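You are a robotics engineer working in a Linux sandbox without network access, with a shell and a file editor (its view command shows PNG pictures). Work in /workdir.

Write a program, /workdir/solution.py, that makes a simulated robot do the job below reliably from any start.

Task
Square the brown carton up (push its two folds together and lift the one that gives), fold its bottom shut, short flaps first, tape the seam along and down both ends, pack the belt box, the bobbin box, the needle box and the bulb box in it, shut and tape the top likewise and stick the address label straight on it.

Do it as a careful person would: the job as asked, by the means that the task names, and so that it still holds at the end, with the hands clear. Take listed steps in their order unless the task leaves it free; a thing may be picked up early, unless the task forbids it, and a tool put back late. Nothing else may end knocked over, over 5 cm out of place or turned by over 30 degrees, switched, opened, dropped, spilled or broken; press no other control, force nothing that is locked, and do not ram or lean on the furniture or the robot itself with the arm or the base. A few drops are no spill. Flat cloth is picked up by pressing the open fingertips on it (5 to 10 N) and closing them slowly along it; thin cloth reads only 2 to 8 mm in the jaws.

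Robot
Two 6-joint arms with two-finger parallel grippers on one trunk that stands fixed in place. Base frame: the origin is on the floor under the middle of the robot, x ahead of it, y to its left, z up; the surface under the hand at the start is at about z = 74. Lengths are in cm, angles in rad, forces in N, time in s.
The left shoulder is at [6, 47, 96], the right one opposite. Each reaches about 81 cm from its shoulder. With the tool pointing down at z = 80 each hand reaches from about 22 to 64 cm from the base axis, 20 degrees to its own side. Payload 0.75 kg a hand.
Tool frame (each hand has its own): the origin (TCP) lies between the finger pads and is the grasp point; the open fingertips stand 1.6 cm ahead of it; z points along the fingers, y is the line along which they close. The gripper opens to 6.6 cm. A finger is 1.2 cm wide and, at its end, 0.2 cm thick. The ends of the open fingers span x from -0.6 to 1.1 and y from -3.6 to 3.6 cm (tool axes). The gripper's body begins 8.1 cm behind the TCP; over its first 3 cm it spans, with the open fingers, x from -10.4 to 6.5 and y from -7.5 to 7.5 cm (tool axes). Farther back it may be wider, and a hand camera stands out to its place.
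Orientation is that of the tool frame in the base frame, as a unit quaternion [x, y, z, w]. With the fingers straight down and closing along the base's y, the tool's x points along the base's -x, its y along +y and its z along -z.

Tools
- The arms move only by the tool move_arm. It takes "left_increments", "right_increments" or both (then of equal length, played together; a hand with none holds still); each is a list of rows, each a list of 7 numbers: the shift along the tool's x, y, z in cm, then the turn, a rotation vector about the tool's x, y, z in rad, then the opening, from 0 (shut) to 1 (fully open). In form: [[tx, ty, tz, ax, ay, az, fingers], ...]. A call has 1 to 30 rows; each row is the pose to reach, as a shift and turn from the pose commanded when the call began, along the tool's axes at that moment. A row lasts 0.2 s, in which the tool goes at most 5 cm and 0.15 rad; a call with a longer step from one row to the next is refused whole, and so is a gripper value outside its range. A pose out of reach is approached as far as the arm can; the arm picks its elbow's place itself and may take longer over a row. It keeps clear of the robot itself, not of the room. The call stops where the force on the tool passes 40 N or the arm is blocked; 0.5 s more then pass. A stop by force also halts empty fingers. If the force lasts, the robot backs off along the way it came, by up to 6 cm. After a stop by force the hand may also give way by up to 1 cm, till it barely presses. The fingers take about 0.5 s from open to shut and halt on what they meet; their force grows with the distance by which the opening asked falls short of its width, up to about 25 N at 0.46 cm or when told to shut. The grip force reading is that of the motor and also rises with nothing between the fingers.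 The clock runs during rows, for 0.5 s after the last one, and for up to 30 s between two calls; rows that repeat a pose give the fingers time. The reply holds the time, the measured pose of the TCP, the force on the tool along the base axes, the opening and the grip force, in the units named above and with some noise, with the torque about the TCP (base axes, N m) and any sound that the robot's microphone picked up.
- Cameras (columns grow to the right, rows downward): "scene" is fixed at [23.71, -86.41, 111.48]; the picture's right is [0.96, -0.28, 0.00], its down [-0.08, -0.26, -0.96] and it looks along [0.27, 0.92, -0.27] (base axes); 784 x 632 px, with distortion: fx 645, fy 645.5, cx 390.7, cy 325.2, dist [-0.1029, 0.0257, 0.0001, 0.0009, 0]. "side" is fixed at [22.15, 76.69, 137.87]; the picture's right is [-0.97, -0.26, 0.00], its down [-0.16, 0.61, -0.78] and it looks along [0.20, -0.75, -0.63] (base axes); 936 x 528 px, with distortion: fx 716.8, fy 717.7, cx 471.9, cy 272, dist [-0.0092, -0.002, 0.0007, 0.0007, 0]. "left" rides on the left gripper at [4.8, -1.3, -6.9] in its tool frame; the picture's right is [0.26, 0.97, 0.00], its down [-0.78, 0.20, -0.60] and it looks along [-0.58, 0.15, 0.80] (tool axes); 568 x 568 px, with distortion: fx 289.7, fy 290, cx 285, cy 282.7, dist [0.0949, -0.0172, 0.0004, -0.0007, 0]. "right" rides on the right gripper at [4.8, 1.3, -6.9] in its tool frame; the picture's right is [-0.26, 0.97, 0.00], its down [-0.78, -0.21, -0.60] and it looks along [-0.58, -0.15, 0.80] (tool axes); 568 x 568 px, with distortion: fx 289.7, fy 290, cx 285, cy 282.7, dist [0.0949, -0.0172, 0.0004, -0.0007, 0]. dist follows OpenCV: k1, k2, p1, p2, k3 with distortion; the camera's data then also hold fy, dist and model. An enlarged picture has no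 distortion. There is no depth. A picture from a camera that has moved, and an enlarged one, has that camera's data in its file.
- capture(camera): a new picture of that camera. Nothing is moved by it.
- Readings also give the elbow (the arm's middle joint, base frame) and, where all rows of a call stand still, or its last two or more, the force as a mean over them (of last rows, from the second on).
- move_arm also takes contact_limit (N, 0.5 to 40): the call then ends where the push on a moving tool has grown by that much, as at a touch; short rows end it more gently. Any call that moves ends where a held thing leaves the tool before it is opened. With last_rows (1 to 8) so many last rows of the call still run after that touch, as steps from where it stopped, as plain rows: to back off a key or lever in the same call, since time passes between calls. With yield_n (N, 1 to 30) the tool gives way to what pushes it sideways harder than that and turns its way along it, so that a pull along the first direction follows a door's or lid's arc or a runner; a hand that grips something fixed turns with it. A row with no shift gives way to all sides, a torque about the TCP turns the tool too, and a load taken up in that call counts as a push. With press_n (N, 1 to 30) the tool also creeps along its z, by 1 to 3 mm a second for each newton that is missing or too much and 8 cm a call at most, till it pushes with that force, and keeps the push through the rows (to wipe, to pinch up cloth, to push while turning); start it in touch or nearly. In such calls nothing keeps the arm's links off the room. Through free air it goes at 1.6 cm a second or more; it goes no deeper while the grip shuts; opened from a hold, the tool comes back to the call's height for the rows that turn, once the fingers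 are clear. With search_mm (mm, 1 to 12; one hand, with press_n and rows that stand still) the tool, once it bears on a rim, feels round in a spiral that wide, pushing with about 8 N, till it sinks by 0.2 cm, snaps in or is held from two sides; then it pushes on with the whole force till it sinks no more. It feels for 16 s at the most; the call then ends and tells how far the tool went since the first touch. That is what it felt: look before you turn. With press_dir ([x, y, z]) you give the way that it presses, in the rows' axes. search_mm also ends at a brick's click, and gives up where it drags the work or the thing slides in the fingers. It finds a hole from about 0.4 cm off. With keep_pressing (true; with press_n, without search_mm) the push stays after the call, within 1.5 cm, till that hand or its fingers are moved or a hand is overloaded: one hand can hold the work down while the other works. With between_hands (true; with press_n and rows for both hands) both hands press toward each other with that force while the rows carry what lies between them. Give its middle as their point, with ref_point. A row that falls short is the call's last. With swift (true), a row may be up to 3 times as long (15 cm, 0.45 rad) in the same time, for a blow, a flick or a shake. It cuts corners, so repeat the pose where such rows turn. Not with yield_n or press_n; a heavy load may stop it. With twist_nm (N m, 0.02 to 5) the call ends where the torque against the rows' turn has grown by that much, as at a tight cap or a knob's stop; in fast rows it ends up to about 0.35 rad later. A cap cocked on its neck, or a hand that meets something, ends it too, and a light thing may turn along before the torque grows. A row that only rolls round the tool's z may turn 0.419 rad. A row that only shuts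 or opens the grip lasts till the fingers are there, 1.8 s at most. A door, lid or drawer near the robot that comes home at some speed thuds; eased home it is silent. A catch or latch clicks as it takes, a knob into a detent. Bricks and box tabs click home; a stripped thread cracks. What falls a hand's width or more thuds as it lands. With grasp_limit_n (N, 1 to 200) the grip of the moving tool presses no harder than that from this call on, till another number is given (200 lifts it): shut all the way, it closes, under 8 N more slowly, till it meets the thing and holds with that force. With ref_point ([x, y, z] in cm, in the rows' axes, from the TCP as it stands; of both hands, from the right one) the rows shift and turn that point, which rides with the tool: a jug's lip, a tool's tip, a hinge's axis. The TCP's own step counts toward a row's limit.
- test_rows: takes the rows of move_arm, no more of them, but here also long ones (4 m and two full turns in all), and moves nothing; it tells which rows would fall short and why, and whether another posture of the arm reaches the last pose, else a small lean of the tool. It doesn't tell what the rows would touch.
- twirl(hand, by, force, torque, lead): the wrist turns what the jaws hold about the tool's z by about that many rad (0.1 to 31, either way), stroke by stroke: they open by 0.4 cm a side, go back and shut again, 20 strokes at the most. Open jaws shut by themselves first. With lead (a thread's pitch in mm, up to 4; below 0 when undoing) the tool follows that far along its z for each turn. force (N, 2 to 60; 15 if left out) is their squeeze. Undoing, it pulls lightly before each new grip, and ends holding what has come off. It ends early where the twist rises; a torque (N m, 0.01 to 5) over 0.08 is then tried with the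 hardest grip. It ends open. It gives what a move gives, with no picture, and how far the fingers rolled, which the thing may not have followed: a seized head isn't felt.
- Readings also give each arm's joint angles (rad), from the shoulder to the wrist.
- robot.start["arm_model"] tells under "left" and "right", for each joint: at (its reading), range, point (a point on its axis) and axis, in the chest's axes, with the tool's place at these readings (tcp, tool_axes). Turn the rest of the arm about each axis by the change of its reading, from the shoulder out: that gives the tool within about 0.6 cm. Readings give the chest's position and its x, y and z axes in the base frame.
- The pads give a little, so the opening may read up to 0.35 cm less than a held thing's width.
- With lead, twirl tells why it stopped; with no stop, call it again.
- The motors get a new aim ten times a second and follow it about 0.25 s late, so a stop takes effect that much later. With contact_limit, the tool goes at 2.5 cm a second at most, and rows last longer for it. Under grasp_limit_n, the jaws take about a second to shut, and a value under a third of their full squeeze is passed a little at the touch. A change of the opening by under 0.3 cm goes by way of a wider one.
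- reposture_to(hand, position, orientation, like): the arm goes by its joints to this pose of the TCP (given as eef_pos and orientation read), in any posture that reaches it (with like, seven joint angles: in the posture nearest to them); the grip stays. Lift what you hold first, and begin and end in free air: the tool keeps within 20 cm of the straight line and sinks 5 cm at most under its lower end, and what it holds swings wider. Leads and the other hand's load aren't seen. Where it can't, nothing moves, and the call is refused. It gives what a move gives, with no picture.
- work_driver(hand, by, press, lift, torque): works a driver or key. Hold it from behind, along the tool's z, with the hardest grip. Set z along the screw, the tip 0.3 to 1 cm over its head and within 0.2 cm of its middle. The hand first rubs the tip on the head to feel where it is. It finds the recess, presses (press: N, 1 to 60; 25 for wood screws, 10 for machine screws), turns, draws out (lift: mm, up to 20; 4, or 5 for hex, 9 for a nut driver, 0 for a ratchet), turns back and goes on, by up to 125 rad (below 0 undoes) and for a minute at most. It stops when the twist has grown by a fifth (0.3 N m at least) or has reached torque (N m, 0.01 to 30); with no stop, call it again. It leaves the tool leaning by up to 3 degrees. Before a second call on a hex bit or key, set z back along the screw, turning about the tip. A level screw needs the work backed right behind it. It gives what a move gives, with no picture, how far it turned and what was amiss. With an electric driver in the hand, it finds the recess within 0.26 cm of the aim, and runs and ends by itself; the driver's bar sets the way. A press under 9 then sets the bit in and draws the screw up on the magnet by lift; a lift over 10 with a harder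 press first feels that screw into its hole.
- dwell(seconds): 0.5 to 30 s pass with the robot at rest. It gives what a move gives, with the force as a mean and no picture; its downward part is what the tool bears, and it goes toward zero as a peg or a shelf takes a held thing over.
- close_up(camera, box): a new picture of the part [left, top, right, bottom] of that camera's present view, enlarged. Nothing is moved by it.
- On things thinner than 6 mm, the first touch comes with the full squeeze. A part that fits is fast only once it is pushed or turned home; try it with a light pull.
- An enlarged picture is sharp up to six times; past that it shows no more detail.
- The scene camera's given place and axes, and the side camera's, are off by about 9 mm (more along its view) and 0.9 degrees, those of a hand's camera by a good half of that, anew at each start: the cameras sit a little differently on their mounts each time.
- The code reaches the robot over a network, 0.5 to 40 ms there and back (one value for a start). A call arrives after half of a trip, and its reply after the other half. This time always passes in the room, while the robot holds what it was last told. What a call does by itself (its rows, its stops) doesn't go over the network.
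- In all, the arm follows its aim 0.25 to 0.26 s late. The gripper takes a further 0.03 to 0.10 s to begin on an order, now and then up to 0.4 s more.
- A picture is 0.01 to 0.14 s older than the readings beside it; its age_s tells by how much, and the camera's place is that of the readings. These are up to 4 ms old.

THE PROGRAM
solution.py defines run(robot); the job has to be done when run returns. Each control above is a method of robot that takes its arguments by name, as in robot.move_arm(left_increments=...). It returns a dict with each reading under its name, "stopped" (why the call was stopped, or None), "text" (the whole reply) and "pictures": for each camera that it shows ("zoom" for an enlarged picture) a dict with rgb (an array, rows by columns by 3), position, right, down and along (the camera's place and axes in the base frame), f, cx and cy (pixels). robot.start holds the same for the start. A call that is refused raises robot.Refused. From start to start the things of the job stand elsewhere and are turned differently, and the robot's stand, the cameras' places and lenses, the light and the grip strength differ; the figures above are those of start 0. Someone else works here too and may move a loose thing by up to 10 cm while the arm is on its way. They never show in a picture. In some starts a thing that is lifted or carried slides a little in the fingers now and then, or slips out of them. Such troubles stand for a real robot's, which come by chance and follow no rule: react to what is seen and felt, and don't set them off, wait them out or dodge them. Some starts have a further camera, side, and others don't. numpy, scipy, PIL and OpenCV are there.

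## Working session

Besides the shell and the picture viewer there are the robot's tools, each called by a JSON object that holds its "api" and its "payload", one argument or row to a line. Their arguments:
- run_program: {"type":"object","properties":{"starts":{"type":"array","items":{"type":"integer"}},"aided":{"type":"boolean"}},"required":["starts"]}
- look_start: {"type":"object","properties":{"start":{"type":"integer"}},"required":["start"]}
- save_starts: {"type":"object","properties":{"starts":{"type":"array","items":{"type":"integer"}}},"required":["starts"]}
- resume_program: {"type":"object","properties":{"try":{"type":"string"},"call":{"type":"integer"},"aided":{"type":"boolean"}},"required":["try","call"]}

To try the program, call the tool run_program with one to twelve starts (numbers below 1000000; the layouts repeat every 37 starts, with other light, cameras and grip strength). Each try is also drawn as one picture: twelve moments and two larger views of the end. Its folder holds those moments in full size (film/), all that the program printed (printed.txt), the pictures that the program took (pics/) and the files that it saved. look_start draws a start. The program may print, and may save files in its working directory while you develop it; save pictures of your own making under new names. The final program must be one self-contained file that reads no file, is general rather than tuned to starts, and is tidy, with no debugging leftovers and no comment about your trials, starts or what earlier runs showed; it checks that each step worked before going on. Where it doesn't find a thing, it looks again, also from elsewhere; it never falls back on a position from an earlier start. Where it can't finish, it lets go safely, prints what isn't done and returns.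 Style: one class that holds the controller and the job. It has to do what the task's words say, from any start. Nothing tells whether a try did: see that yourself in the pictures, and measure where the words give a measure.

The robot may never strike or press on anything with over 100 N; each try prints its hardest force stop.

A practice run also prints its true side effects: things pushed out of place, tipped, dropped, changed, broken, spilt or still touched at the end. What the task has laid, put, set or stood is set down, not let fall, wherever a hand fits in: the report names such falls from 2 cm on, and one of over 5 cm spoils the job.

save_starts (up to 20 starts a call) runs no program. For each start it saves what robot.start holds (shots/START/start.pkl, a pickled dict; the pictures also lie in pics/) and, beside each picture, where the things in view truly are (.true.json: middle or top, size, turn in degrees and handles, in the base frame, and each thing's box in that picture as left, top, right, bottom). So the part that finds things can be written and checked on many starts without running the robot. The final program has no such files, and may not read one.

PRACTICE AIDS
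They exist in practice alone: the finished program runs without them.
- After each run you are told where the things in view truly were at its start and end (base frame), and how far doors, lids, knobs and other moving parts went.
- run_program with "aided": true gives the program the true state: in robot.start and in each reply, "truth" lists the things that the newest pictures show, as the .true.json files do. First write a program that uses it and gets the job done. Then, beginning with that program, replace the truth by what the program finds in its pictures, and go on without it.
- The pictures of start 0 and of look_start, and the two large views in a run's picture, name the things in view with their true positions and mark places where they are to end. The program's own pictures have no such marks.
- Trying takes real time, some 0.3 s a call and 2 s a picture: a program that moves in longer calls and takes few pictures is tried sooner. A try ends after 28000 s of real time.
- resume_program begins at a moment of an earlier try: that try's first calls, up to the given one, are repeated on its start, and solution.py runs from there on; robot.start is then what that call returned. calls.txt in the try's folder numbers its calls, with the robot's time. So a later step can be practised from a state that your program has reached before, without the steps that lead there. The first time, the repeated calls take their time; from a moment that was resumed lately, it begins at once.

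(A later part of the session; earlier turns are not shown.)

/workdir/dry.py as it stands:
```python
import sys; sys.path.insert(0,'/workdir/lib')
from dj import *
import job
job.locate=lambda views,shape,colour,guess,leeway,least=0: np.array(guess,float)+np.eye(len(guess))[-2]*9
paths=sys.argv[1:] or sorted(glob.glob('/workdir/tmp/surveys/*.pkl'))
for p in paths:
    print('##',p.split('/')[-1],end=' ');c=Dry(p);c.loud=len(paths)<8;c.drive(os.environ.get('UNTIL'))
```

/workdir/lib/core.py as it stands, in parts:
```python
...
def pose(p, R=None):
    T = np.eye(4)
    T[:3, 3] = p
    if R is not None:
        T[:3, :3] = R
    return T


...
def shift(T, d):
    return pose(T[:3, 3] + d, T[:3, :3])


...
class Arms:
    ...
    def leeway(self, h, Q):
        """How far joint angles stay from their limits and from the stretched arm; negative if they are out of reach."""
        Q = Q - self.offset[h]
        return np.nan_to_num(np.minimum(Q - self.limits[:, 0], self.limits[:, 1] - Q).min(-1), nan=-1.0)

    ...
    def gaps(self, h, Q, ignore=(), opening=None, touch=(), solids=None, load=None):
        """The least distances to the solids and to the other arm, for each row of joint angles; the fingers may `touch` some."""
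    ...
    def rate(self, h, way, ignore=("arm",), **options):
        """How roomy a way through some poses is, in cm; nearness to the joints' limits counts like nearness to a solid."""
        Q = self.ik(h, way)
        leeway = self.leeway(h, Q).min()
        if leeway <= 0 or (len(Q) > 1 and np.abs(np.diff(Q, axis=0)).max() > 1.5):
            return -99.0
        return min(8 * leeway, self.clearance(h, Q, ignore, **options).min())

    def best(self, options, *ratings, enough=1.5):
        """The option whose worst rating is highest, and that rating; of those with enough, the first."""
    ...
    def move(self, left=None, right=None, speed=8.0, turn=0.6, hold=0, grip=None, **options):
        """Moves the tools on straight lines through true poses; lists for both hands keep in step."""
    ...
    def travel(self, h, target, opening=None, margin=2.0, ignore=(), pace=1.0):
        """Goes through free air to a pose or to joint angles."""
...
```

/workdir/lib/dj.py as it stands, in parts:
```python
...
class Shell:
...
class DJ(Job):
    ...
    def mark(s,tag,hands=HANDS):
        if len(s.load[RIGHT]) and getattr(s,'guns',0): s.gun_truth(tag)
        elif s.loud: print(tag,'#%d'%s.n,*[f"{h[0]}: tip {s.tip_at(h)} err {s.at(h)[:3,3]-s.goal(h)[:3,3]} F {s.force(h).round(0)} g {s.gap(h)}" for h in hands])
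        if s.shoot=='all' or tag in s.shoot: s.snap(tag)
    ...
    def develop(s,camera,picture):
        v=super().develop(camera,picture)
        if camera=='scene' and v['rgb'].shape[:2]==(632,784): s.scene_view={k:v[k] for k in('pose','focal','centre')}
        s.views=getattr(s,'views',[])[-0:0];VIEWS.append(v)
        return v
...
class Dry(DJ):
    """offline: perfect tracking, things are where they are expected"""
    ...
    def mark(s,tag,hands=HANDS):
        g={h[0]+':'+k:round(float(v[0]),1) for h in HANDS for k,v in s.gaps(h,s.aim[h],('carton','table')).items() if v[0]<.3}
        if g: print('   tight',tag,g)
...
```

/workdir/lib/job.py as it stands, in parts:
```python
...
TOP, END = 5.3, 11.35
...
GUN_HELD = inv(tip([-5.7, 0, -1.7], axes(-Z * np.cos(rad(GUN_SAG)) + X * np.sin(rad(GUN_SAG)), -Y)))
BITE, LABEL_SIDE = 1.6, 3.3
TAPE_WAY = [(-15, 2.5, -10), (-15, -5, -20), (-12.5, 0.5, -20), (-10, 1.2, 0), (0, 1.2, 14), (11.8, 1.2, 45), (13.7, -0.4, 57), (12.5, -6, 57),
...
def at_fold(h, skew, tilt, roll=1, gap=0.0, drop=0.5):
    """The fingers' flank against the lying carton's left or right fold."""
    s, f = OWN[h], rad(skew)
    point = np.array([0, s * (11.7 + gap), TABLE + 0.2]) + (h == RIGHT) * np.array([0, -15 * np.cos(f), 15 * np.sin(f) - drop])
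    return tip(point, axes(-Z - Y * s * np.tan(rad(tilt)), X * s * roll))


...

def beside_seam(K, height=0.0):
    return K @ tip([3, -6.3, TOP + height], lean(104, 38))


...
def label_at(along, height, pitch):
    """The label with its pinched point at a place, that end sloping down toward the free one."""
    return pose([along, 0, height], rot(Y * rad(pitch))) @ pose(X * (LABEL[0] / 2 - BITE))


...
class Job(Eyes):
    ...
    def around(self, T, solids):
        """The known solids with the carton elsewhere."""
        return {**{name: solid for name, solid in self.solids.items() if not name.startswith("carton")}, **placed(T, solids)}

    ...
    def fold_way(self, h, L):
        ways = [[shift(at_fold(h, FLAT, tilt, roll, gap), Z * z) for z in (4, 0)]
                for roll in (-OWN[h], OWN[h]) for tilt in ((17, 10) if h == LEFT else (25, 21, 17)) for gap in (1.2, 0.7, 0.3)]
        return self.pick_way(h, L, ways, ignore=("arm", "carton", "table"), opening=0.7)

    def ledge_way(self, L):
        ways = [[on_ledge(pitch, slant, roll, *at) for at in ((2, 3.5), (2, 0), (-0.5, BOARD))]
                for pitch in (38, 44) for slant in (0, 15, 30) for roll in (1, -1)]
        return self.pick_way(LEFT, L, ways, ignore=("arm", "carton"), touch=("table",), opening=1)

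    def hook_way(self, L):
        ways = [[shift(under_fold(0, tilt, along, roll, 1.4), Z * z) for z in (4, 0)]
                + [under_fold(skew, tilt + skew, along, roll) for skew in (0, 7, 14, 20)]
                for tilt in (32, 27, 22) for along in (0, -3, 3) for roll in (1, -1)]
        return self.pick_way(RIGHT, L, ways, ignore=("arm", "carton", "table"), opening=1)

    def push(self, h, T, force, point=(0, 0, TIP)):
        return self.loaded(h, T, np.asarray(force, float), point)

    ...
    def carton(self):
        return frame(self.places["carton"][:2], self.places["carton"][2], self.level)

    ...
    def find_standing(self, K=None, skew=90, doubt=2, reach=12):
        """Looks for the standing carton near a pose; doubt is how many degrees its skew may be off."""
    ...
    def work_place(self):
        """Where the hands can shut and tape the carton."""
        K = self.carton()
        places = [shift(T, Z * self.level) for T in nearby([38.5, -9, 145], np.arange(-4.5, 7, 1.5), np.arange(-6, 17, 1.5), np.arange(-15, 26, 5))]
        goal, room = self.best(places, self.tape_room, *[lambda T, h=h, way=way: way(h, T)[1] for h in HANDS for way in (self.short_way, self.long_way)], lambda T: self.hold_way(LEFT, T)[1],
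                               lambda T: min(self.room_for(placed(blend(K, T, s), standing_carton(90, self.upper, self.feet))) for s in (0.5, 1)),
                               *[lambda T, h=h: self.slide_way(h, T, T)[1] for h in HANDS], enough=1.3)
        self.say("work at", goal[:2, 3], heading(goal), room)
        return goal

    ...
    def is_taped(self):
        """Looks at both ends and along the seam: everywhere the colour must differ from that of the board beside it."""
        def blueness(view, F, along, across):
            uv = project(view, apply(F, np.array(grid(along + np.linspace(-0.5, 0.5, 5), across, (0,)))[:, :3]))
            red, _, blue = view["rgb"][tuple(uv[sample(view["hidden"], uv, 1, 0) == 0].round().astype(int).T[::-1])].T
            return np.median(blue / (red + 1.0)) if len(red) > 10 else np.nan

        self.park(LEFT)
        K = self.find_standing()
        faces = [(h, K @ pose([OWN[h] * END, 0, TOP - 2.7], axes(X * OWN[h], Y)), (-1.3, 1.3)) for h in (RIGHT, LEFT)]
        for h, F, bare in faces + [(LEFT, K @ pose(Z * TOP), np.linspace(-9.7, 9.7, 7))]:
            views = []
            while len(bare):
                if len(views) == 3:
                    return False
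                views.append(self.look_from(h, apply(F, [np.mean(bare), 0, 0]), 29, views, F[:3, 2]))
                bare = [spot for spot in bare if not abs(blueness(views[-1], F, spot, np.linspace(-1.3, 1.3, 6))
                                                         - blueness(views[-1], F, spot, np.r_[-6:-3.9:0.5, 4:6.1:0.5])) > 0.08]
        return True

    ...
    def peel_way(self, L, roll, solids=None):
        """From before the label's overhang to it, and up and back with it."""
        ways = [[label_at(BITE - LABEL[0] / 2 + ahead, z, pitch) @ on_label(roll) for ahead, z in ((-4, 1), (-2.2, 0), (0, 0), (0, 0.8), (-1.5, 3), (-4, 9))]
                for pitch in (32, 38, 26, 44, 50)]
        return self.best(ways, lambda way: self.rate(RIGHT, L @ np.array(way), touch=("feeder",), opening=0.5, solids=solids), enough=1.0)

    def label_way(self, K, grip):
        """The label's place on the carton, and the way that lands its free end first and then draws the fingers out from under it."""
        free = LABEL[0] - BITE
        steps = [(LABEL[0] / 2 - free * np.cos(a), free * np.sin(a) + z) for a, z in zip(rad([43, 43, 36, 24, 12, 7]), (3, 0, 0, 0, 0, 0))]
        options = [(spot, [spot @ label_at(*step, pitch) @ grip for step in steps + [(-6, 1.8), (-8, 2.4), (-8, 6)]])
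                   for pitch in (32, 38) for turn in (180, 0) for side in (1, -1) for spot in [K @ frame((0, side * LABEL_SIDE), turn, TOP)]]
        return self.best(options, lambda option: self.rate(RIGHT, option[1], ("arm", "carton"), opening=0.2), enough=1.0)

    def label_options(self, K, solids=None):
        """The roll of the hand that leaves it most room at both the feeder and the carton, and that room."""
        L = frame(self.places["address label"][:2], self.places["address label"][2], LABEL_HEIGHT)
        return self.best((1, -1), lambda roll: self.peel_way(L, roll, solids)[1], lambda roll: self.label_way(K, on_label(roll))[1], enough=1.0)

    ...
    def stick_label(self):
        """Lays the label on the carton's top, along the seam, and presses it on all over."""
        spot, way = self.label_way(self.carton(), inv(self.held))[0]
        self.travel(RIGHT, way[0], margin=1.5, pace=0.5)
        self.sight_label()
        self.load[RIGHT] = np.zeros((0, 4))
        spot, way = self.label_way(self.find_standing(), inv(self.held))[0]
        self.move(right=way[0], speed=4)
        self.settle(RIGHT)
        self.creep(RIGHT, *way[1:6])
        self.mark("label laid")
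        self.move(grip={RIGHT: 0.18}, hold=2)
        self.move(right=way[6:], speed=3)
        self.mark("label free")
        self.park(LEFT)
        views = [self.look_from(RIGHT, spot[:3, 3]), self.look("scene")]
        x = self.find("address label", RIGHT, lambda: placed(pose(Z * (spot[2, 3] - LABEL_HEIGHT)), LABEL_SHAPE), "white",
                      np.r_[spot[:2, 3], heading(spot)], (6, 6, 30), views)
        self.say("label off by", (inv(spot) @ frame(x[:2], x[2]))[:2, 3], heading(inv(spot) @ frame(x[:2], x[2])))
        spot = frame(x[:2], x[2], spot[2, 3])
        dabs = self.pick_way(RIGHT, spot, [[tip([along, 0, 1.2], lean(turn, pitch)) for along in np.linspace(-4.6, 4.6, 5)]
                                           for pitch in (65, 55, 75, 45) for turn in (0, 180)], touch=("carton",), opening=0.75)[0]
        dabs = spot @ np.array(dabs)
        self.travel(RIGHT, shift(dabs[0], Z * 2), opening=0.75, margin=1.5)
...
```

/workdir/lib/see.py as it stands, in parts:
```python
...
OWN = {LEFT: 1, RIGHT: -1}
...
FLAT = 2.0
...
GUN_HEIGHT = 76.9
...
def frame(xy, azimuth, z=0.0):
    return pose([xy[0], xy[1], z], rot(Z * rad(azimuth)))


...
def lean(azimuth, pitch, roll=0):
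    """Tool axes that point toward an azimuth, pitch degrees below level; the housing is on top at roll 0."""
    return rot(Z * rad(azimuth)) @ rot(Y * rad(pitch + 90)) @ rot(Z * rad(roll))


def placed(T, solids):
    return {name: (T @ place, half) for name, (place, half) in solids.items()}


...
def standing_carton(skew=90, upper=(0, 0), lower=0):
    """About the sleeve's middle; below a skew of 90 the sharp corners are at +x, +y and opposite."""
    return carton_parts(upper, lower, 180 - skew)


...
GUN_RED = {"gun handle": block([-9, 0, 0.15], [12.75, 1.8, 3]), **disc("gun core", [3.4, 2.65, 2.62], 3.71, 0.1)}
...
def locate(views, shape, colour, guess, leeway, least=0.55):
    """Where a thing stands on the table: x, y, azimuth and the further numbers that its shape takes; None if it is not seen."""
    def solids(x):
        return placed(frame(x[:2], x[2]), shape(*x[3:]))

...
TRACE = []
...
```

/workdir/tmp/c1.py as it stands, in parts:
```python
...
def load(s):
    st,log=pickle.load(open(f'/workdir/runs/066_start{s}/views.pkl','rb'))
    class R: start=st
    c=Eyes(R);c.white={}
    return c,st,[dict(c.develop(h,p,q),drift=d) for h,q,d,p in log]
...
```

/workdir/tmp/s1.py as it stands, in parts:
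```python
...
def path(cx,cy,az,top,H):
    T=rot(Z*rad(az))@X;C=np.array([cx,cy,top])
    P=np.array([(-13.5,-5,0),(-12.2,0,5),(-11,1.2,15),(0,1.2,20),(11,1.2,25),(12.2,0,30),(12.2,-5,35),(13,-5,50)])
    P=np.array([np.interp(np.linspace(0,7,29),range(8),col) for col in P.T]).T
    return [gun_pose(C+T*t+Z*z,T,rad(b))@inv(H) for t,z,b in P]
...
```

View /workdir/tmp/m.png

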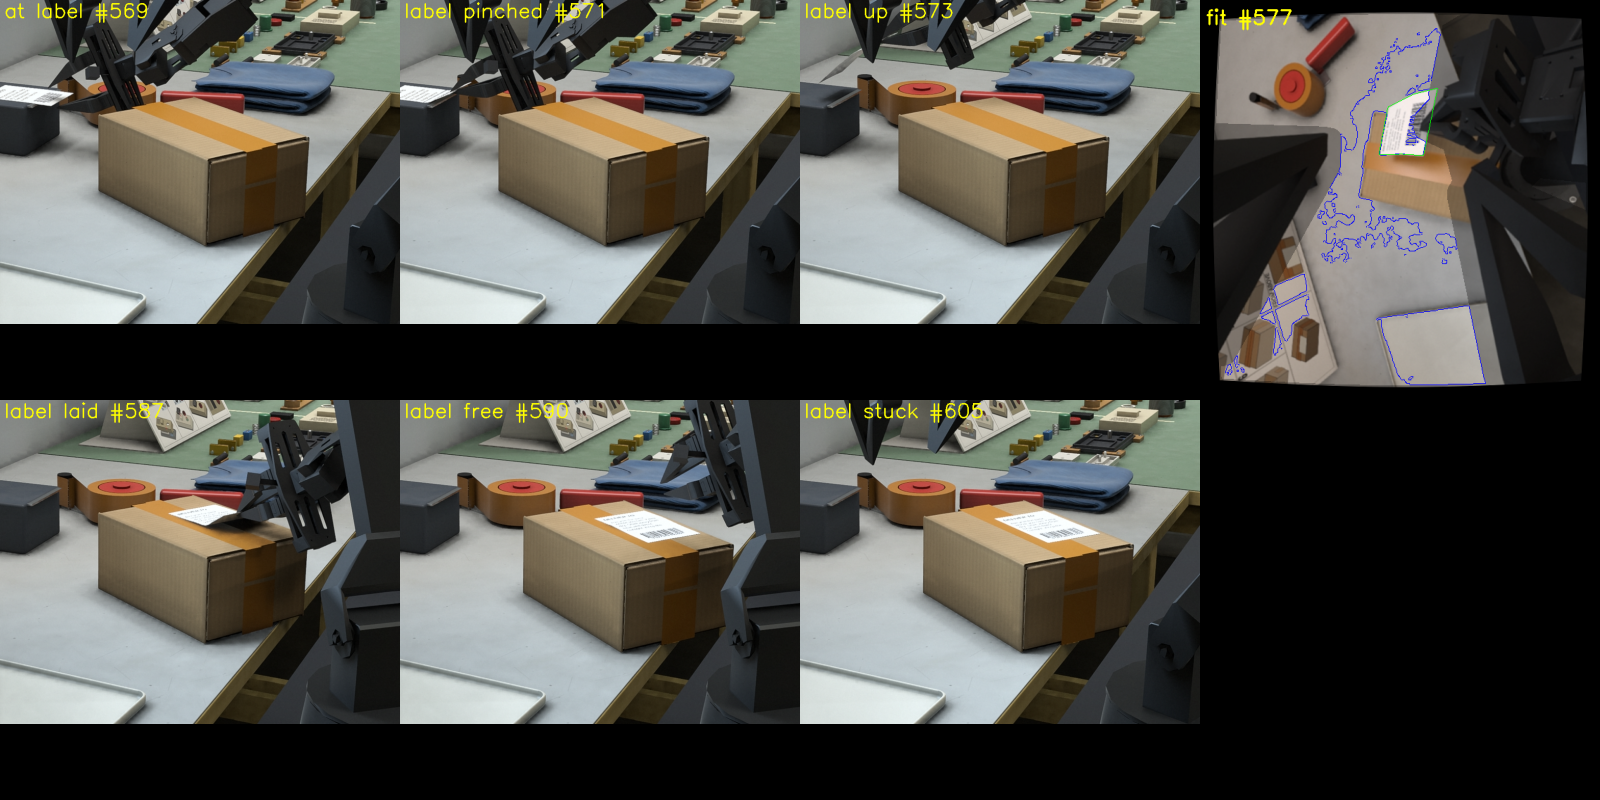

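```bash
cd /workdir
python - <<'E'
s=open('lib/job.py').read()
s=s.replace('''def beside_seam(K, height=0.0):
    return K @ tip([3, -6.3, TOP + height], lean(104, 38))''','''def beside_seam(K, height=0.0, along=3):
    return K @ tip([along, -6.3, TOP + height], lean(104, 38))''')
s=s.replace('''        options = [(spot, [spot @ label_at(*step, pitch) @ grip for step in steps + [(-6, 1.8), (-8, 2.4), (-8, 6)]])
                   for pitch in (32, 38) for turn in (180, 0) for side in (1, -1) for spot in [K @ frame((0, side * LABEL_SIDE), turn, TOP)]]
        return self.best(options, lambda option: self.rate(RIGHT, option[1], ("arm", "carton"), opening=0.2), enough=1.0)''',
'''        ways = [[K @ LABEL_SPOT @ label_at(*step, pitch) @ grip for step in steps + [(-6, 1.8), (-8, 2.4), (-8, 6)]] for pitch in (32, 38, 44)]
        return self.best(ways, lambda way: self.rate(RIGHT, way, ("arm", "carton"), opening=0.2), enough=1.0)''')
s=s.replace('''"""The label's place on the carton, and the way that lands its free end first and then draws the fingers out from under it."""''','''"""The way that lands the label's free end on the carton first, and then draws the fingers out from under it."""''')
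s=s.replace('BITE, LABEL_SIDE = 1.6, 3.3','BITE, LABEL_SPOT = 1.6, frame((0, 3.3), 180, TOP)')
s=s.replace('''        spot, way = self.label_way(self.carton(), inv(self.held))[0]
        self.travel(RIGHT, way[0], margin=1.5, pace=0.5)''','''        self.travel(RIGHT, self.label_way(self.carton(), inv(self.held))[0][0], margin=1.5, pace=0.5)''')
s=s.replace('''        spot, way = self.label_way(self.find_standing(), inv(self.held))[0]
''','''        K = self.find_standing()
        spot, way = K @ LABEL_SPOT, self.label_way(K, inv(self.held))[0]
''')
s=s.replace('''        self.mark("label laid")
''','''        self.mark("label laid")
        pin = self.best([[beside_seam(K, z, along) for z in (3, 0)] for along in (-2, -5, 1)], lambda way: self.rate(LEFT, way, ("carton",), opening=0))[0]
        self.travel(LEFT, pin[0], opening=0, margin=1)
        self.move(left=self.push(LEFT, pin[1], -12 * Z), speed=5)
''')
s=s.replace('''        self.mark("label free")
''','''        self.mark("label free")
        self.move(left=shift(pin[0], Z * 3))
''')
s=s.replace('''        goal, room = self.best(places, self.tape_room, *[''','''        closed = standing_carton(90, (90, 90), 90)
        goal, room = self.best(places, self.tape_room, lambda T: self.label_options(T, self.around(T, closed))[1] + 0.3 if self.feet else np.inf, *[''')
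s=s.replace("lambda way: self.rate(RIGHT, L @ np.array(way), touch=(\"feeder\",), opening=0.5, solids=solids), enough=1.0)","lambda way: self.rate(RIGHT, L @ np.array(way), touch=(\"feeder\",), opening=0.5, solids=solids), enough=1.0)")
open('lib/job.py','w').write(s)
E
cat > dryall.sh <<'E'
#!/bin/bash
cd /workdir; export OMP_NUM_THREADS=1 OPENBLAS_NUM_THREADS=1
L=${@:-$(ls tmp/surveys | sed 's/.pkl//')}
mkdir -p tmp/dry; echo $L | tr ' ' '\n' | xargs -P2 -I{} sh -c 'python dry.py tmp/surveys/{}.pkl > tmp/dry/{}.txt 2>&1'
for i in $L; do echo "$i $(grep -E 'STUCK|Error|tight|real' tmp/dry/$i.txt | tr -s ' ' | tr '\n' '|' | cut -c1-260)"; done
E
chmod +x dryall.sh; time ./dryall.sh
```

```text
00  tight bent {'l:arm': -0.3, 'r:arm': -0.3}| tight gun grip {'r:gun handle': -1.1}| tight gripped {'l:belt box': -1.4}| tight gripped {'l:bobbin box': -1.2}| tight gripped {'l:tray': 0.1, 'l:needle box': -1.1}| tight gripped {'l:bulb box': -1.3}| tight gun grip
01 STUCK a hand cannot follow its way ['squeeze:290', 'move:388']|real 1s|
02 STUCK the hands have no room to work ['stand_up:343', 'line_up:146']|real 6s|
03 STUCK a hand cannot follow its way ['squeeze:290', 'move:388']|real 0s|
04  tight pinch {'r:platform': -0.3}| tight bent {'l:arm': 0.3, 'r:arm': 0.3}| tight gun grip {'r:gun handle': -1.1}| tight gripped {'l:belt box': -1.4}| tight gripped {'l:bobbin box': -1.2}| tight gripped {'l:tray': 0.0, 'l:needle box': -1.0}| tight gripped {'l:
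05 STUCK the hands have no room to work ['stand_up:343', 'line_up:146']|real 26s|
06 STUCK a hand cannot follow its way ['squeeze:290', 'move:388']|real 1s|
07 STUCK a hand cannot follow its way ['squeeze:290', 'move:388']|real 3s|
08 STUCK a hand cannot follow its way ['squeeze:290', 'move:388']|real 3s|
09 STUCK a pose is out of the left hand's reach ['loosen:254', 'make_room:229', 'between_folds:194', 'push:186', 'loaded:201']|real 2s|
10  tight pinch {'r:platform': -0.3}| tight bent {'l:arm': -0.3, 'r:arm': -0.3}| tight gun grip {'r:gun handle': -1.1}|STUCK the hands have no room to work ['turn_over:653', 'line_up:146']|real 10s|
11 STUCK a hand cannot follow its way ['squeeze:290', 'move:388']|real 1s|
12 STUCK a hand cannot follow its way ['stand_up:351', 'move:388']|real 6s|
13  tight slid {'r:gun roll 5': -0.5}|STUCK a hand cannot follow its way ['squeeze:290', 'move:388']|real 24s|
14  tight bent {'l:arm': -0.3, 'r:arm': -0.3}| tight gun grip {'r:gun handle': -1.2}| tight gripped {'l:belt box': -1.4}| tight gripped {'l:bobbin box': -1.2}| tight gripped {'l:tray': 0.1, 'l:needle box': -1.1}| tight gripped {'l:bulb box': -1.3}| tight gun grip
15 STUCK a hand cannot follow its way ['stand_up:351', 'move:388']|real 5s|
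16 STUCK the hands have no room to work ['stand_up:343', 'line_up:146']|real 29s|
17  tight bent {'l:arm': -0.3, 'r:arm': -0.3}| tight gun grip {'r:gun handle': -1.1}| tight gripped {'l:belt box': -1.4}| tight gripped {'l:bobbin box': -1.2}| tight gripped {'l:tray': 0.1, 'l:needle box': -1.1}| tight gripped {'l:bulb box': -1.3}| tight gun grip
18  tight pin {'l:tray': -0.5}| tight lift {'l:tray': -0.5}|STUCK the hands have no room to work ['stand_up:343', 'line_up:146']|real 25s|
19 STUCK a hand cannot follow its way ['squeeze:290', 'move:388']|real 2s|
20 STUCK the hands have no room to work ['stand_up:343', 'line_up:146']|real 5s|
21 STUCK a hand cannot follow its way ['stand_up:351', 'move:388']|real 1s|
22 STUCK a hand cannot follow its way ['stand_up:351', 'move:388']|real 5s|
23 STUCK a hand cannot follow its way ['squeeze:290', 'move:388']|real 0s|
24  tight pinch {'r:platform': -0.2}| tight bent {'l:arm': -0.3, 'r:arm': -0.3}| tight gun grip {'r:gun handle': -1.2}| tight gripped {'l:belt box': -1.4}| tight gripped {'l:bobbin box': -1.2}| tight gripped {'l:tray': 0.1, 'l:needle box': -1.1}| tight gripped {'
25 STUCK a hand cannot follow its way ['squeeze:290', 'move:388']|real 2s|
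26 STUCK a hand cannot follow its way ['squeeze:290', 'move:388']|real 0s|
27 STUCK the hands have no room to work ['loosen:254', 'line_up:146']|real 24s|
28  tight pinch {'r:platform': -0.1}| tight bent {'l:arm': -0.3, 'r:arm': -0.3}| tight gun grip {'r:gun handle': -1.2}| tight gripped {'l:belt box': -1.4}| tight gripped {'l:bobbin box': -1.2}| tight gripped {'l:tray': 0.1, 'l:needle box': -1.1}| tight gripped {'
29 STUCK the hands have no room to work ['stand_up:343', 'line_up:146']|real 26s|
30 STUCK the hands have no room to work ['stand_up:343', 'line_up:146']|real 6s|
31 STUCK a hand cannot follow its way ['stand_up:351', 'move:388']|real 1s|
32  tight pinch {'r:platform': -0.4}|STUCK a hand cannot follow its way ['stand_up:351', 'move:388']|real 5s|
33  tight slid {'r:gun roll 3': 0.3, 'r:gun roll 4': -0.7, 'r:gun roll 5': -0.1}| tight clamp {'r:gun roll 4': 0.0, 'r:gun roll 5': 0.3, 'r:gun roll 6': 0.2, 'r:gun roll 7': 0.2}|STUCK the hands have no room to work ['stand_up:343', 'line_up:146']|real 26s|
34 STUCK a hand cannot follow its way ['squeeze:290', 'move:388']|real 1s|
35 STUCK a hand cannot follow its way ['squeeze:290', 'move:388']|real 1s|
36 STUCK a hand cannot follow its way ['squeeze:290', 'move:388']|real 1s|
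real	3m5.365s
user	5m40.587s
sys	0m14.274s
```

```bash
cd /workdir; cat tmp/mk.py; cat > tmp/q1.py <<'E'
import sys; sys.path.insert(0,'/workdir/lib')
from dj import *
for p in sorted(glob.glob('/workdir/tmp/surveys/*.pkl')):
    c=Dry(p);x=c.places['carton'];L=frame(x[:2],x[2])
    o=[]
    for h in HANDS:
        w,r=c.fold_way(h,L);R=w[0][:3,:3];o.append(f"{h[0]} roll {np.sign(R[0,1])*OWN[h]:+.0f} tilt {np.degrees(np.arccos(-R[2,2])):.0f} housing_y {-R[1,0]:+.0f} room {r:.1f} q6 {c.ik(h,L@w[1])[5]:.1f}")
    print(p[-6:-4],x[:3].round(0),'gun',(c.places['tape gun']-np.r_[x[:2],0]).round(0),'lab',(c.places['address label']-np.r_[x[:2],0]).round(0),'tray',(c.solids['tray'][0][:2,3]-x[:2]).round(0),*o,'ledge %.1f hook %.1f'%(c.ledge_way(L)[1],c.hook_way(L)[1]))
E
python tmp/q1.py
```

```text
import sys;sys.path.insert(0,'/workdir/lib')
from dj import *
L=pickle.load(open('/workdir/tmp/layouts.pkl','rb'))
for st in range(37):
    d=L[st];start=pickle.load(open(f'/workdir/shots/{st}/start.pkl','rb'))
    c=Dry('/workdir/runs/067_start3/survey.pkl')
    def P(n):
        t=d[n];return np.r_[(t.get('centre') or t.get('top'))[:2],t['yaw']]
    x,y,a=P('brown carton')+[0,0,90];c.places['carton']=np.r_[x,y,a,FLAT]
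    g=np.array([x,y-42,0])+np.random.default_rng(st).uniform([-4,-2,-12],[8,1,12])
    c.places['tape gun']=g;c.note('gun',frame(g[:2],g[2],GUN_HEIGHT),GUN_SOLIDS)
    l=P('address label')+[0,0,90];c.places['address label']=l;c.note("feeder", frame(l[:2], l[2]), {**FEEDER, "feeder's label": LABEL_SHAPE["label"]})
    for n in BOXES:
        b=P(n);c.places[n]=b;c.note(n,frame(b[:2],b[2]),box_shape(n))
    if 'order tray' in d: t=P('order tray')+[0,0,90]
    else:
        v=c.places['belt box'][:2]-(c.places['needle box'][:2]+c.places['bulb box'][:2])/2;t=np.r_[c.places['belt box'][:2]-unit(v)*10,np.degrees(np.arctan2(v[1],v[0]))]
    c.solids['tray']=block([*t[:2],TABLE],[30.5,20.5,2.6],rot(Z*rad(t[2])))
    c.solids["card"] = block([x + 34, y + 6, TABLE], [32, 44, 56]);c.note("carton", frame((x, y), a), lying_carton())
    0 and print(st,'carton',np.r_[x,y,a],'gun',g,'label',l,'tray',t)
    pickle.dump({k:v for k,v in c.__dict__.items() if k not in('robot','shots','last','truth')},open(f'/workdir/tmp/surveys/{st:02d}.pkl','wb'))
00 [46.  1.  3.] gun [  4. -43. -11.] lab [ 21. -29. -11.] tray [-4. 26.] l roll -1 tilt 17 housing_y +1 room 1.5 q6 2.0 r roll +1 tilt 17 housing_y +1 room 1.5 q6 -1.6 ledge 1.5 hook 1.5
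01 [44. -1. -2.] gun [  2. -41.  -9.] lab [ 25. -30.   7.] tray [-3. 24.] l roll -1 tilt 10 housing_y +1 room 0.4 q6 2.1 r roll -1 tilt 17 housing_y -1 room 1.4 q6 1.5 ledge -0.7 hook 1.5
02 [ 45. -12.   0.] gun [ -1. -43.   8.] lab [ 22. -25.  13.] tray [-4. 30.] l roll -1 tilt 17 housing_y +1 room 0.9 q6 2.2 r roll -1 tilt 17 housing_y -1 room 1.4 q6 1.2 ledge 0.4 hook 1.5
03 [50.  3. -2.] gun [ -3. -43.   7.] lab [ 21. -24.   2.] tray [-0. 28.] l roll -1 tilt 17 housing_y +1 room 1.5 q6 1.8 r roll -1 tilt 17 housing_y -1 room 1.4 q6 1.7 ledge 1.5 hook 1.1
04 [45. -8. -1.] gun [  7. -42.  11.] lab [ 25. -27.  -9.] tray [-0. 26.] l roll -1 tilt 17 housing_y +1 room 1.4 q6 2.2 r roll +1 tilt 25 housing_y +1 room 1.5 q6 -2.1 ledge 0.4 hook 1.5
05 [40.  0. 11.] gun [  6. -42.   0.] lab [ 22. -28.   0.] tray [-1. 25.] l roll -1 tilt 10 housing_y +1 room 0.8 q6 2.4 r roll -1 tilt 17 housing_y -1 room 1.4 q6 1.4 ledge -3.6 hook 0.9
06 [43.  4.  9.] gun [  2. -43.  -3.] lab [ 24. -26. -20.] tray [-0. 30.] l roll -1 tilt 17 housing_y +1 room 1.5 q6 2.0 r roll -1 tilt 17 housing_y -1 room 1.4 q6 1.5 ledge -0.7 hook 1.5
07 [44. -8. 15.] gun [  4. -41.   7.] lab [ 23. -28.   7.] tray [-0. 25.] l roll -1 tilt 10 housing_y +1 room 0.9 q6 2.6 r roll -1 tilt 17 housing_y -1 room 1.4 q6 1.2 ledge -0.7 hook 1.5
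08 [41. -3.  0.] gun [ -0. -41.  -4.] lab [ 25. -25.   3.] tray [ 0. 30.] l roll -1 tilt 17 housing_y +1 room 1.5 q6 2.0 r roll -1 tilt 17 housing_y -1 room 1.4 q6 1.4 ledge -2.8 hook 0.9
09 [44. -9.  6.] gun [  6. -43.   2.] lab [ 21. -28.   8.] tray [ 1. 23.] l roll +1 tilt 10 housing_y -1 room 0.1 q6 -0.7 r roll -1 tilt 17 housing_y -1 room 1.4 q6 1.3 ledge 0.0 hook 1.5
10 [41. -8.  0.] gun [  7. -43.   8.] lab [ 25. -23.   3.] tray [ 2. 32.] l roll -1 tilt 17 housing_y +1 room 1.5 q6 2.2 r roll +1 tilt 25 housing_y +1 room 1.5 q6 -2.1 ledge -2.8 hook 1.5
11 [44.  1.  0.] gun [ -2. -43.   2.] lab [ 21. -26.  -8.] tray [-2. 25.] l roll -1 tilt 10 housing_y +1 room 1.3 q6 2.1 r roll -1 tilt 17 housing_y -1 room 1.4 q6 1.5 ledge -0.6 hook 0.8
12 [43.  3. -2.] gun [ -1. -41.  -7.] lab [ 22. -24.   5.] tray [-1. 28.] l roll -1 tilt 17 housing_y +1 room 1.5 q6 1.8 r roll -1 tilt 17 housing_y -1 room 1.4 q6 1.6 ledge -1.5 hook 1.3
13 [40.  4.  0.] gun [  6. -41.   7.] lab [ 24. -30.   7.] tray [ 2. 23.] l roll -1 tilt 10 housing_y +1 room 0.2 q6 2.1 r roll +1 tilt 25 housing_y +1 room 1.5 q6 -1.9 ledge -4.5 hook 1.5
14 [46. -1.  2.] gun [  6. -43.   5.] lab [ 22. -27.  10.] tray [-3. 27.] l roll -1 tilt 17 housing_y +1 room 1.5 q6 2.0 r roll +1 tilt 21 housing_y +1 room 1.5 q6 -1.8 ledge 1.5 hook 1.5
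15 [46. -6. -1.] gun [  4. -42.  -4.] lab [ 19. -26.   2.] tray [-0. 36.] l roll -1 tilt 17 housing_y +1 room 1.5 q6 2.1 r roll +1 tilt 21 housing_y +1 room 1.5 q6 -1.9 ledge 1.4 hook 1.5
16 [38. -3.  0.] gun [  3. -43. -10.] lab [ 24. -28.   9.] tray [ 2. 26.] l roll -1 tilt 10 housing_y +1 room 0.9 q6 2.3 r roll +1 tilt 17 housing_y +1 room 1.5 q6 -1.8 ledge -4.5 hook 1.5
17 [48. -6.  4.] gun [  6. -44.   1.] lab [ 25. -26.  -9.] tray [-3. 29.] l roll -1 tilt 17 housing_y +1 room 1.5 q6 2.2 r roll +1 tilt 21 housing_y +1 room 1.5 q6 -1.8 ledge 0.9 hook 1.5
18 [41. 12.  5.] gun [  1. -42.  -5.] lab [ 18. -27.   4.] tray [-3. 24.] l roll -1 tilt 10 housing_y +1 room 0.8 q6 2.0 r roll -1 tilt 17 housing_y -1 room 1.4 q6 1.8 ledge -3.2 hook 0.8
19 [43. -9.  8.] gun [  1. -41.  -5.] lab [ 22. -27.  -2.] tray [-2. 28.] l roll -1 tilt 17 housing_y +1 room 1.5 q6 2.4 r roll -1 tilt 17 housing_y -1 room 1.4 q6 1.2 ledge -1.1 hook 0.7
20 [ 44.  -8. -15.] gun [ -1. -43.  -9.] lab [ 23. -27.  -1.] tray [-1. 26.] l roll -1 tilt 17 housing_y +1 room 0.6 q6 1.9 r roll +1 tilt 25 housing_y +1 room 1.5 q6 -2.2 ledge 0.7 hook 1.5
21 [49.  8.  1.] gun [  5. -42.   5.] lab [ 21. -25.   3.] tray [ 1. 28.] l roll -1 tilt 17 housing_y +1 room 1.5 q6 1.7 r roll +1 tilt 17 housing_y +1 room 1.5 q6 -1.4 ledge 1.5 hook 1.5
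22 [48. -2. -6.] gun [  0. -43. -10.] lab [ 22. -25.  11.] tray [-1. 28.] l roll -1 tilt 17 housing_y +1 room 1.5 q6 1.9 r roll +1 tilt 25 housing_y +1 room 1.5 q6 -1.9 ledge 1.5 hook 1.5
23 [46.  6. 10.] gun [  4. -42.  -9.] lab [ 22. -27.  -8.] tray [-5. 27.] l roll -1 tilt 17 housing_y +1 room 1.5 q6 1.9 r roll -1 tilt 17 housing_y -1 room 1.4 q6 1.6 ledge 1.5 hook 1.4
24 [44. -1.  8.] gun [ -0. -43.   2.] lab [ 21. -25.   9.] tray [-0. 28.] l roll -1 tilt 17 housing_y +1 room 1.5 q6 2.1 r roll -1 tilt 17 housing_y -1 room 1.4 q6 1.4 ledge -0.4 hook 1.5
25 [44. -6.  8.] gun [ -2. -44.  -7.] lab [ 20. -24.  -1.] tray [ 1. 27.] l roll -1 tilt 17 housing_y +1 room 1.5 q6 2.3 r roll -1 tilt 17 housing_y -1 room 1.4 q6 1.3 ledge -0.4 hook 1.5
26 [48. -2.  7.] gun [  2. -43. -10.] lab [ 24. -28.   3.] tray [-2. 25.] l roll -1 tilt 10 housing_y +1 room 1.0 q6 2.3 r roll -1 tilt 17 housing_y -1 room 1.4 q6 1.4 ledge 1.4 hook 1.5
27 [37. -3. -5.] gun [  4. -43.  -9.] lab [ 22. -28.   6.] tray [ 1. 23.] l roll -1 tilt 10 housing_y +1 room 0.2 q6 2.2 r roll +1 tilt 25 housing_y +1 room 1.5 q6 -2.2 ledge -5.2 hook 1.5
28 [45. -0.  4.] gun [  6. -41.   6.] lab [ 22. -26.   4.] tray [-4. 29.] l roll -1 tilt 17 housing_y +1 room 1.5 q6 2.0 r roll -1 tilt 17 housing_y -1 room 1.4 q6 1.5 ledge 0.4 hook 1.5
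29 [39. -1.  8.] gun [ -3. -42.   0.] lab [ 22. -25. -12.] tray [ 0. 27.] l roll -1 tilt 17 housing_y +1 room 1.5 q6 2.2 r roll -1 tilt 17 housing_y -1 room 1.4 q6 1.4 ledge -4.5 hook 1.5
30 [ 44. -13.  -1.] gun [ -1. -43. -10.] lab [ 23. -23.  -2.] tray [-2. 30.] l roll -1 tilt 17 housing_y +1 room 1.0 q6 2.2 r roll -1 tilt 17 housing_y -1 room 1.4 q6 1.2 ledge -0.4 hook 1.5
31 [48.  4.  7.] gun [  7. -44.   4.] lab [ 24. -26.   0.] tray [ 0. 26.] l roll -1 tilt 17 housing_y +1 room 1.5 q6 2.0 r roll +1 tilt 17 housing_y +1 room 1.5 q6 -1.5 ledge 1.5 hook 1.5
32 [44. -1. -3.] gun [ -2. -42.  -3.] lab [ 22. -24.  -9.] tray [-2. 26.] l roll -1 tilt 17 housing_y +1 room 1.5 q6 1.9 r roll -1 tilt 17 housing_y -1 room 1.4 q6 1.5 ledge -0.7 hook 1.5
33 [39.  5. -9.] gun [  1. -42.  10.] lab [ 19. -26.   5.] tray [-2. 27.] l roll -1 tilt 17 housing_y +1 room 1.5 q6 1.6 r roll +1 tilt 17 housing_y +1 room 1.1 q6 -1.3 ledge -4.1 hook 1.2
34 [44. -2.  3.] gun [ -4. -41.  -6.] lab [ 23. -25.   7.] tray [-0. 29.] l roll -1 tilt 17 housing_y +1 room 1.5 q6 2.1 r roll -1 tilt 17 housing_y -1 room 1.4 q6 1.4 ledge -0.5 hook 1.0
35 [44.  7. -5.] gun [  0. -43.  10.] lab [ 19. -26.   0.] tray [-2. 24.] l roll -1 tilt 10 housing_y +1 room 0.7 q6 1.9 r roll -1 tilt 17 housing_y -1 room 1.4 q6 1.8 ledge -0.1 hook 1.5
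36 [44. -9.  1.] gun [ -2. -43.   9.] lab [ 21. -29.  -2.] tray [-0. 28.] l roll -1 tilt 17 housing_y +1 room 1.5 q6 2.2 r roll -1 tilt 17 housing_y -1 room 1.4 q6 1.3 ledge -0.2 hook 0.8
```

```bash
cd /workdir; cat > tmp/q2.py <<'E'
import sys; sys.path.insert(0,'/workdir/lib')
from dj import *
L=pickle.load(open('/workdir/tmp/layouts.pkl','rb'))
for st in range(37):
    d=L[st];start=pickle.load(open(f'/workdir/shots/{st}/start.pkl','rb'))
    c=Job(Shell(start));cx=np.array(d['brown carton']['centre'][:2])
    views=[c.develop(k,p) for k,p in start['pictures'].items()]
    g=locate(views,lambda: placed(pose(Z * GUN_HEIGHT), GUN_RED),'red',(cx[0]+2,cx[1]-44,0),(14,12,40),.3)
    t=d.get('red tape gun')
    print(st,cx,'scene y %.0f'%start['pictures']['scene']['position'][1],'true',t and (np.array(t['centre'][:2])-cx,t['yaw']),'est',None if g is None else (g-np.r_[cx,0]),TRACE[-1][2].sum(0),[k for k in d if not any(w in k for w in('carton','box','label','tray','gun'))])
E
python tmp/q2.py
```

```text
0 [46.5  1.4] scene y -86 true None est [ -3.4 -41.3 -11.7] [121 158] []
1 [43.5 -1.1] scene y 114 true None est None [11 35] []
2 [ 45.4 -12.1] scene y -90 true None est [  0.9 -44.8   0.6] [ 94 161] []
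3 [49.9  3.3] scene y 115 true None est [ 12.4 -46.3  16. ] [46 46] []
4 [44.6 -8.4] scene y 109 true None est [ -8.8 -45.2 -22.2] [28 63] []
5 [40.1  0.1] scene y -86 true None est [ -1.2 -42.7 -13. ] [137 149] []
6 [43.2  4.2] scene y -74 true None est [ -0.4 -41.4   1.6] [122 171] []
7 [43.9 -7.6] scene y 51 true None est [ -8.6 -45.5   8. ] [35 93] []
8 [41.4 -3. ] scene y -78 true None est [  5.  -36.4   4.7] [117 129] []
9 [44.4 -8.7] scene y -89 true None est [  1.3 -47.   19.6] [75 94] []
10 [41.4 -8. ] scene y 83 true None est [ -7.9 -41.1  39.2] [21 44] []
11 [43.6  0.7] scene y 121 true None est [ -8.4 -43.4  24.1] [32 85] []
12 [42.7  3. ] scene y -103 true None est [  8.5 -44.1   0.4] [87 97] []
13 [39.6  4.1] scene y 81 true None est [ -6.4 -40.5  38.9] [20 62] []
14 [45.7 -0.9] scene y -78 true None est [ -1.7 -44.2  -3.1] [148 183] []
15 [46.3 -6.3] scene y 112 true None est None [ 0 16] []
16 [37.7 -2.9] scene y 84 true None est [ -2.2 -44.3  -9.1] [ 58 123] []
17 [48.5 -5.5] scene y 86 true None est [ -0.3 -37.7 -11.8] [76 88] []
18 [40.9 11.7] scene y 123 true None est [ -1.2 -46.2  -1.8] [ 69 121] []
19 [43.2 -9. ] scene y 75 true None est [ 10.  -48.8  40.4] [28 35] []
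20 [44.4 -8.4] scene y 66 true None est [  1.3 -46.2 -20.5] [19 20] []
21 [48.6  8.5] scene y 98 true None est [ 14.1 -44.9  22.7] [43 80] []
22 [47.5 -1.9] scene y 78 true None est [  1.3 -42.4   7. ] [ 80 107] []
23 [45.7  6.5] scene y 122 true None est [  1.5 -44.9  21.6] [40 63] []
24 [43.6 -1.1] scene y 84 true None est [  3.2 -41.5  -6.6] [86 99] []
25 [43.7 -5.8] scene y -119 true None est [  3.1 -41.2  -0.6] [ 89 162] []
26 [48.5 -2.5] scene y 84 true None est [  0.8 -46.7   8.7] [60 65] []
27 [37.2 -3.2] scene y 79 true None est [  8.  -49.8  13.8] [63 78] []
28 [44.6 -0.2] scene y 119 true None est [ -0.3 -43.5   7.1] [45 73] []
29 [39.2 -0.7] scene y -151 true None est [  2.3 -41.2   4.6] [ 49 110] []
30 [ 44.1 -12.6] scene y 73 true None est [ -1.7 -47.7 -13.7] [47 67] []
31 [48.1  4.3] scene y -75 true None est [  1.8 -41.1   2.2] [148 198] []
32 [43.5 -1.4] scene y 118 true None est None [ 2 25] []
33 [39.4  5.1] scene y 80 true None est [ 10.7 -53.7  39.6] [22 22] []
34 [43.7 -2.3] scene y 156 true None est [ -0.7 -39.4  -4.6] [ 94 127] []
35 [44.2  6.9] scene y 85 true None est [ -1.9 -44.8 -16. ] [75 95] []
36 [44.  -8.9] scene y -87 true None est [ -0.3 -45.5  -4.1] [ 94 137] []
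```

```bash
cd /workdir; cat >> lib/dj.py <<'E'
    def why(s,h,way,ignore=('arm',),**o):
        Q=s.ik(h,np.array(way));lee=s.leeway(h,Q)
        if lee.min()<=0:
            i=int(lee.argmin());return f'reach[{i}] q={np.round(Q[i],2).tolist()}'
        j=np.abs(np.diff(Q,axis=0)).max() if len(Q)>1 else 0
        g={k:(float(v.min()),int(v.argmin())) for k,v in s.gaps(h,Q,ignore,**o).items()}
        return f'lee {8*lee.min():.1f} q5min {Q[:,4].min():.2f} jump {j:.1f} '+' '.join(f'{k}[{i}]:{v:.1f}' for k,(v,i) in sorted(g.items(),key=lambda e:e[1][0])[:2])
E
cat > tmp/q1.py <<'E'
import sys; sys.path.insert(0,'/workdir/lib')
from dj import *
for n in(1,3,6,8,11,34):
    c=Dry(f'/workdir/tmp/surveys/{n:02d}.pkl');x=c.places['carton'];L=frame(x[:2],x[2]);print(n,x)
    for roll in(1,-1):
        for tilt in(25,17,10):
            print('  ',roll,tilt,c.why(RIGHT,[L@shift(at_fold(RIGHT,FLAT,tilt,roll,.7),Z*z) for z in(4,0)],('arm','carton','table'),opening=.7))
E
python tmp/q1.py
```

```text
1 [43.5 -1.1 -2.   2. ]
   1 25 lee 2.8 q5min 0.61 jump 0.1 gun roll 7[1]:-0.0 gun roll 0[1]:0.6
   1 17 lee 2.6 q5min 0.60 jump 0.1 gun roll 7[1]:0.6 gun roll 6[1]:1.0
   1 10 lee 2.9 q5min 0.63 jump 0.1 gun roll 7[1]:1.7 gun roll 6[1]:1.7
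   -1 25 lee 2.8 q5min 0.61 jump 0.1 gun roll 2[1]:0.1 gun roll 1[1]:0.5
   -1 17 lee 2.6 q5min 0.60 jump 0.1 gun roll 1[1]:1.4 gun roll 2[1]:1.4
   -1 10 lee 2.9 q5min 0.63 jump 0.1 gun roll 5[1]:2.5 gun roll 6[1]:2.7
3 [49.9  3.3 -2.   2. ]
   1 25 lee 3.5 q5min 0.73 jump 0.1 gun roll 3[1]:-0.7 gun roll 5[1]:-0.4
   1 17 lee 3.5 q5min 0.75 jump 0.1 gun roll 3[1]:0.5 gun roll 4[1]:0.5
   1 10 lee 3.4 q5min 0.80 jump 0.1 gun roll 3[1]:1.5 gun roll 4[1]:1.5
   -1 25 lee 3.5 q5min 0.73 jump 0.1 gun roll 2[1]:-0.5 gun roll 5[1]:-0.5
   -1 17 lee 3.5 q5min 0.75 jump 0.1 gun roll 0[1]:1.4 gun roll 1[1]:1.4
   -1 10 lee 3.4 q5min 0.80 jump 0.1 gun roll 0[1]:3.1 gun roll 1[1]:3.1
6 [43.2  4.2  9.   2. ]
   1 25 lee 3.4 q5min 0.81 jump 0.1 gun roll 4[1]:-0.5 gun roll 6[1]:-0.3
   1 17 lee 3.5 q5min 0.80 jump 0.1 gun roll 4[1]:0.5 gun roll 5[1]:0.6
   1 10 lee 3.5 q5min 0.83 jump 0.1 gun roll 4[1]:1.6 gun roll 5[1]:1.6
   -1 25 lee 3.4 q5min 0.81 jump 0.1 gun roll 0[1]:-0.5 gun roll 1[1]:-0.5
   -1 17 lee 3.5 q5min 0.80 jump 0.1 gun roll 0[1]:1.4 gun roll 1[1]:1.4
   -1 10 lee 3.5 q5min 0.83 jump 0.1 gun roll 0[1]:3.1 gun roll 1[1]:3.1
8 [41.4 -3.   0.   2. ]
   1 25 lee 2.8 q5min 0.62 jump 0.1 gun roll 5[1]:-0.7 gun roll 7[1]:-0.7
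   1 17 lee 2.6 q5min 0.59 jump 0.1 gun roll 5[1]:0.5 gun roll 6[1]:0.5
   1 10 lee 2.7 q5min 0.60 jump 0.1 gun roll 5[1]:1.5 gun roll 6[1]:1.5
   -1 25 lee 2.8 q5min 0.62 jump 0.1 gun roll 2[1]:-0.5 gun roll 4[1]:-0.5
   -1 17 lee 2.6 q5min 0.59 jump 0.1 gun roll 4[1]:1.2 gun roll 5[1]:1.2
   -1 10 lee 2.7 q5min 0.60 jump 0.1 gun roll 4[1]:2.0 gun roll 5[1]:2.0
11 [43.6  0.7  0.   2. ]
   1 25 lee 3.0 q5min 0.64 jump 0.1 gun roll 3[1]:-0.7 gun roll 6[1]:-0.7
   1 17 lee 2.9 q5min 0.63 jump 0.1 gun roll 3[1]:0.5 gun roll 4[1]:0.5
   1 10 lee 3.2 q5min 0.67 jump 0.1 gun roll 4[1]:1.5 gun roll 3[1]:1.5
   -1 25 lee 3.0 q5min 0.64 jump 0.1 gun roll 1[1]:-0.5 gun roll 3[1]:-0.5
   -1 17 lee 2.9 q5min 0.63 jump 0.1 gun roll 6[1]:1.4 gun roll 7[1]:1.4
   -1 10 lee 3.2 q5min 0.67 jump 0.1 gun roll 0[1]:3.1 gun roll 1[1]:3.1
34 [43.7 -2.3  3.   2. ]
   1 25 lee 3.6 q5min 0.72 jump 0.1 gun roll 4[1]:-0.6 gun roll 5[1]:-0.6
   1 17 lee 3.4 q5min 0.69 jump 0.1 gun roll 3[1]:0.5 gun roll 4[1]:0.5
   1 10 lee 3.5 q5min 0.70 jump 0.1 gun roll 3[1]:1.5 gun roll 4[1]:1.5
   -1 25 lee 3.6 q5min 0.72 jump 0.1 gun roll 4[1]:-0.5 gun roll 6[1]:-0.5
   -1 17 lee 3.4 q5min 0.69 jump 0.1 gun roll 3[1]:1.4 gun roll 4[1]:1.4
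   -1 10 lee 3.5 q5min 0.70 jump 0.1 gun roll 4[1]:2.4 gun roll 5[1]:2.4
```

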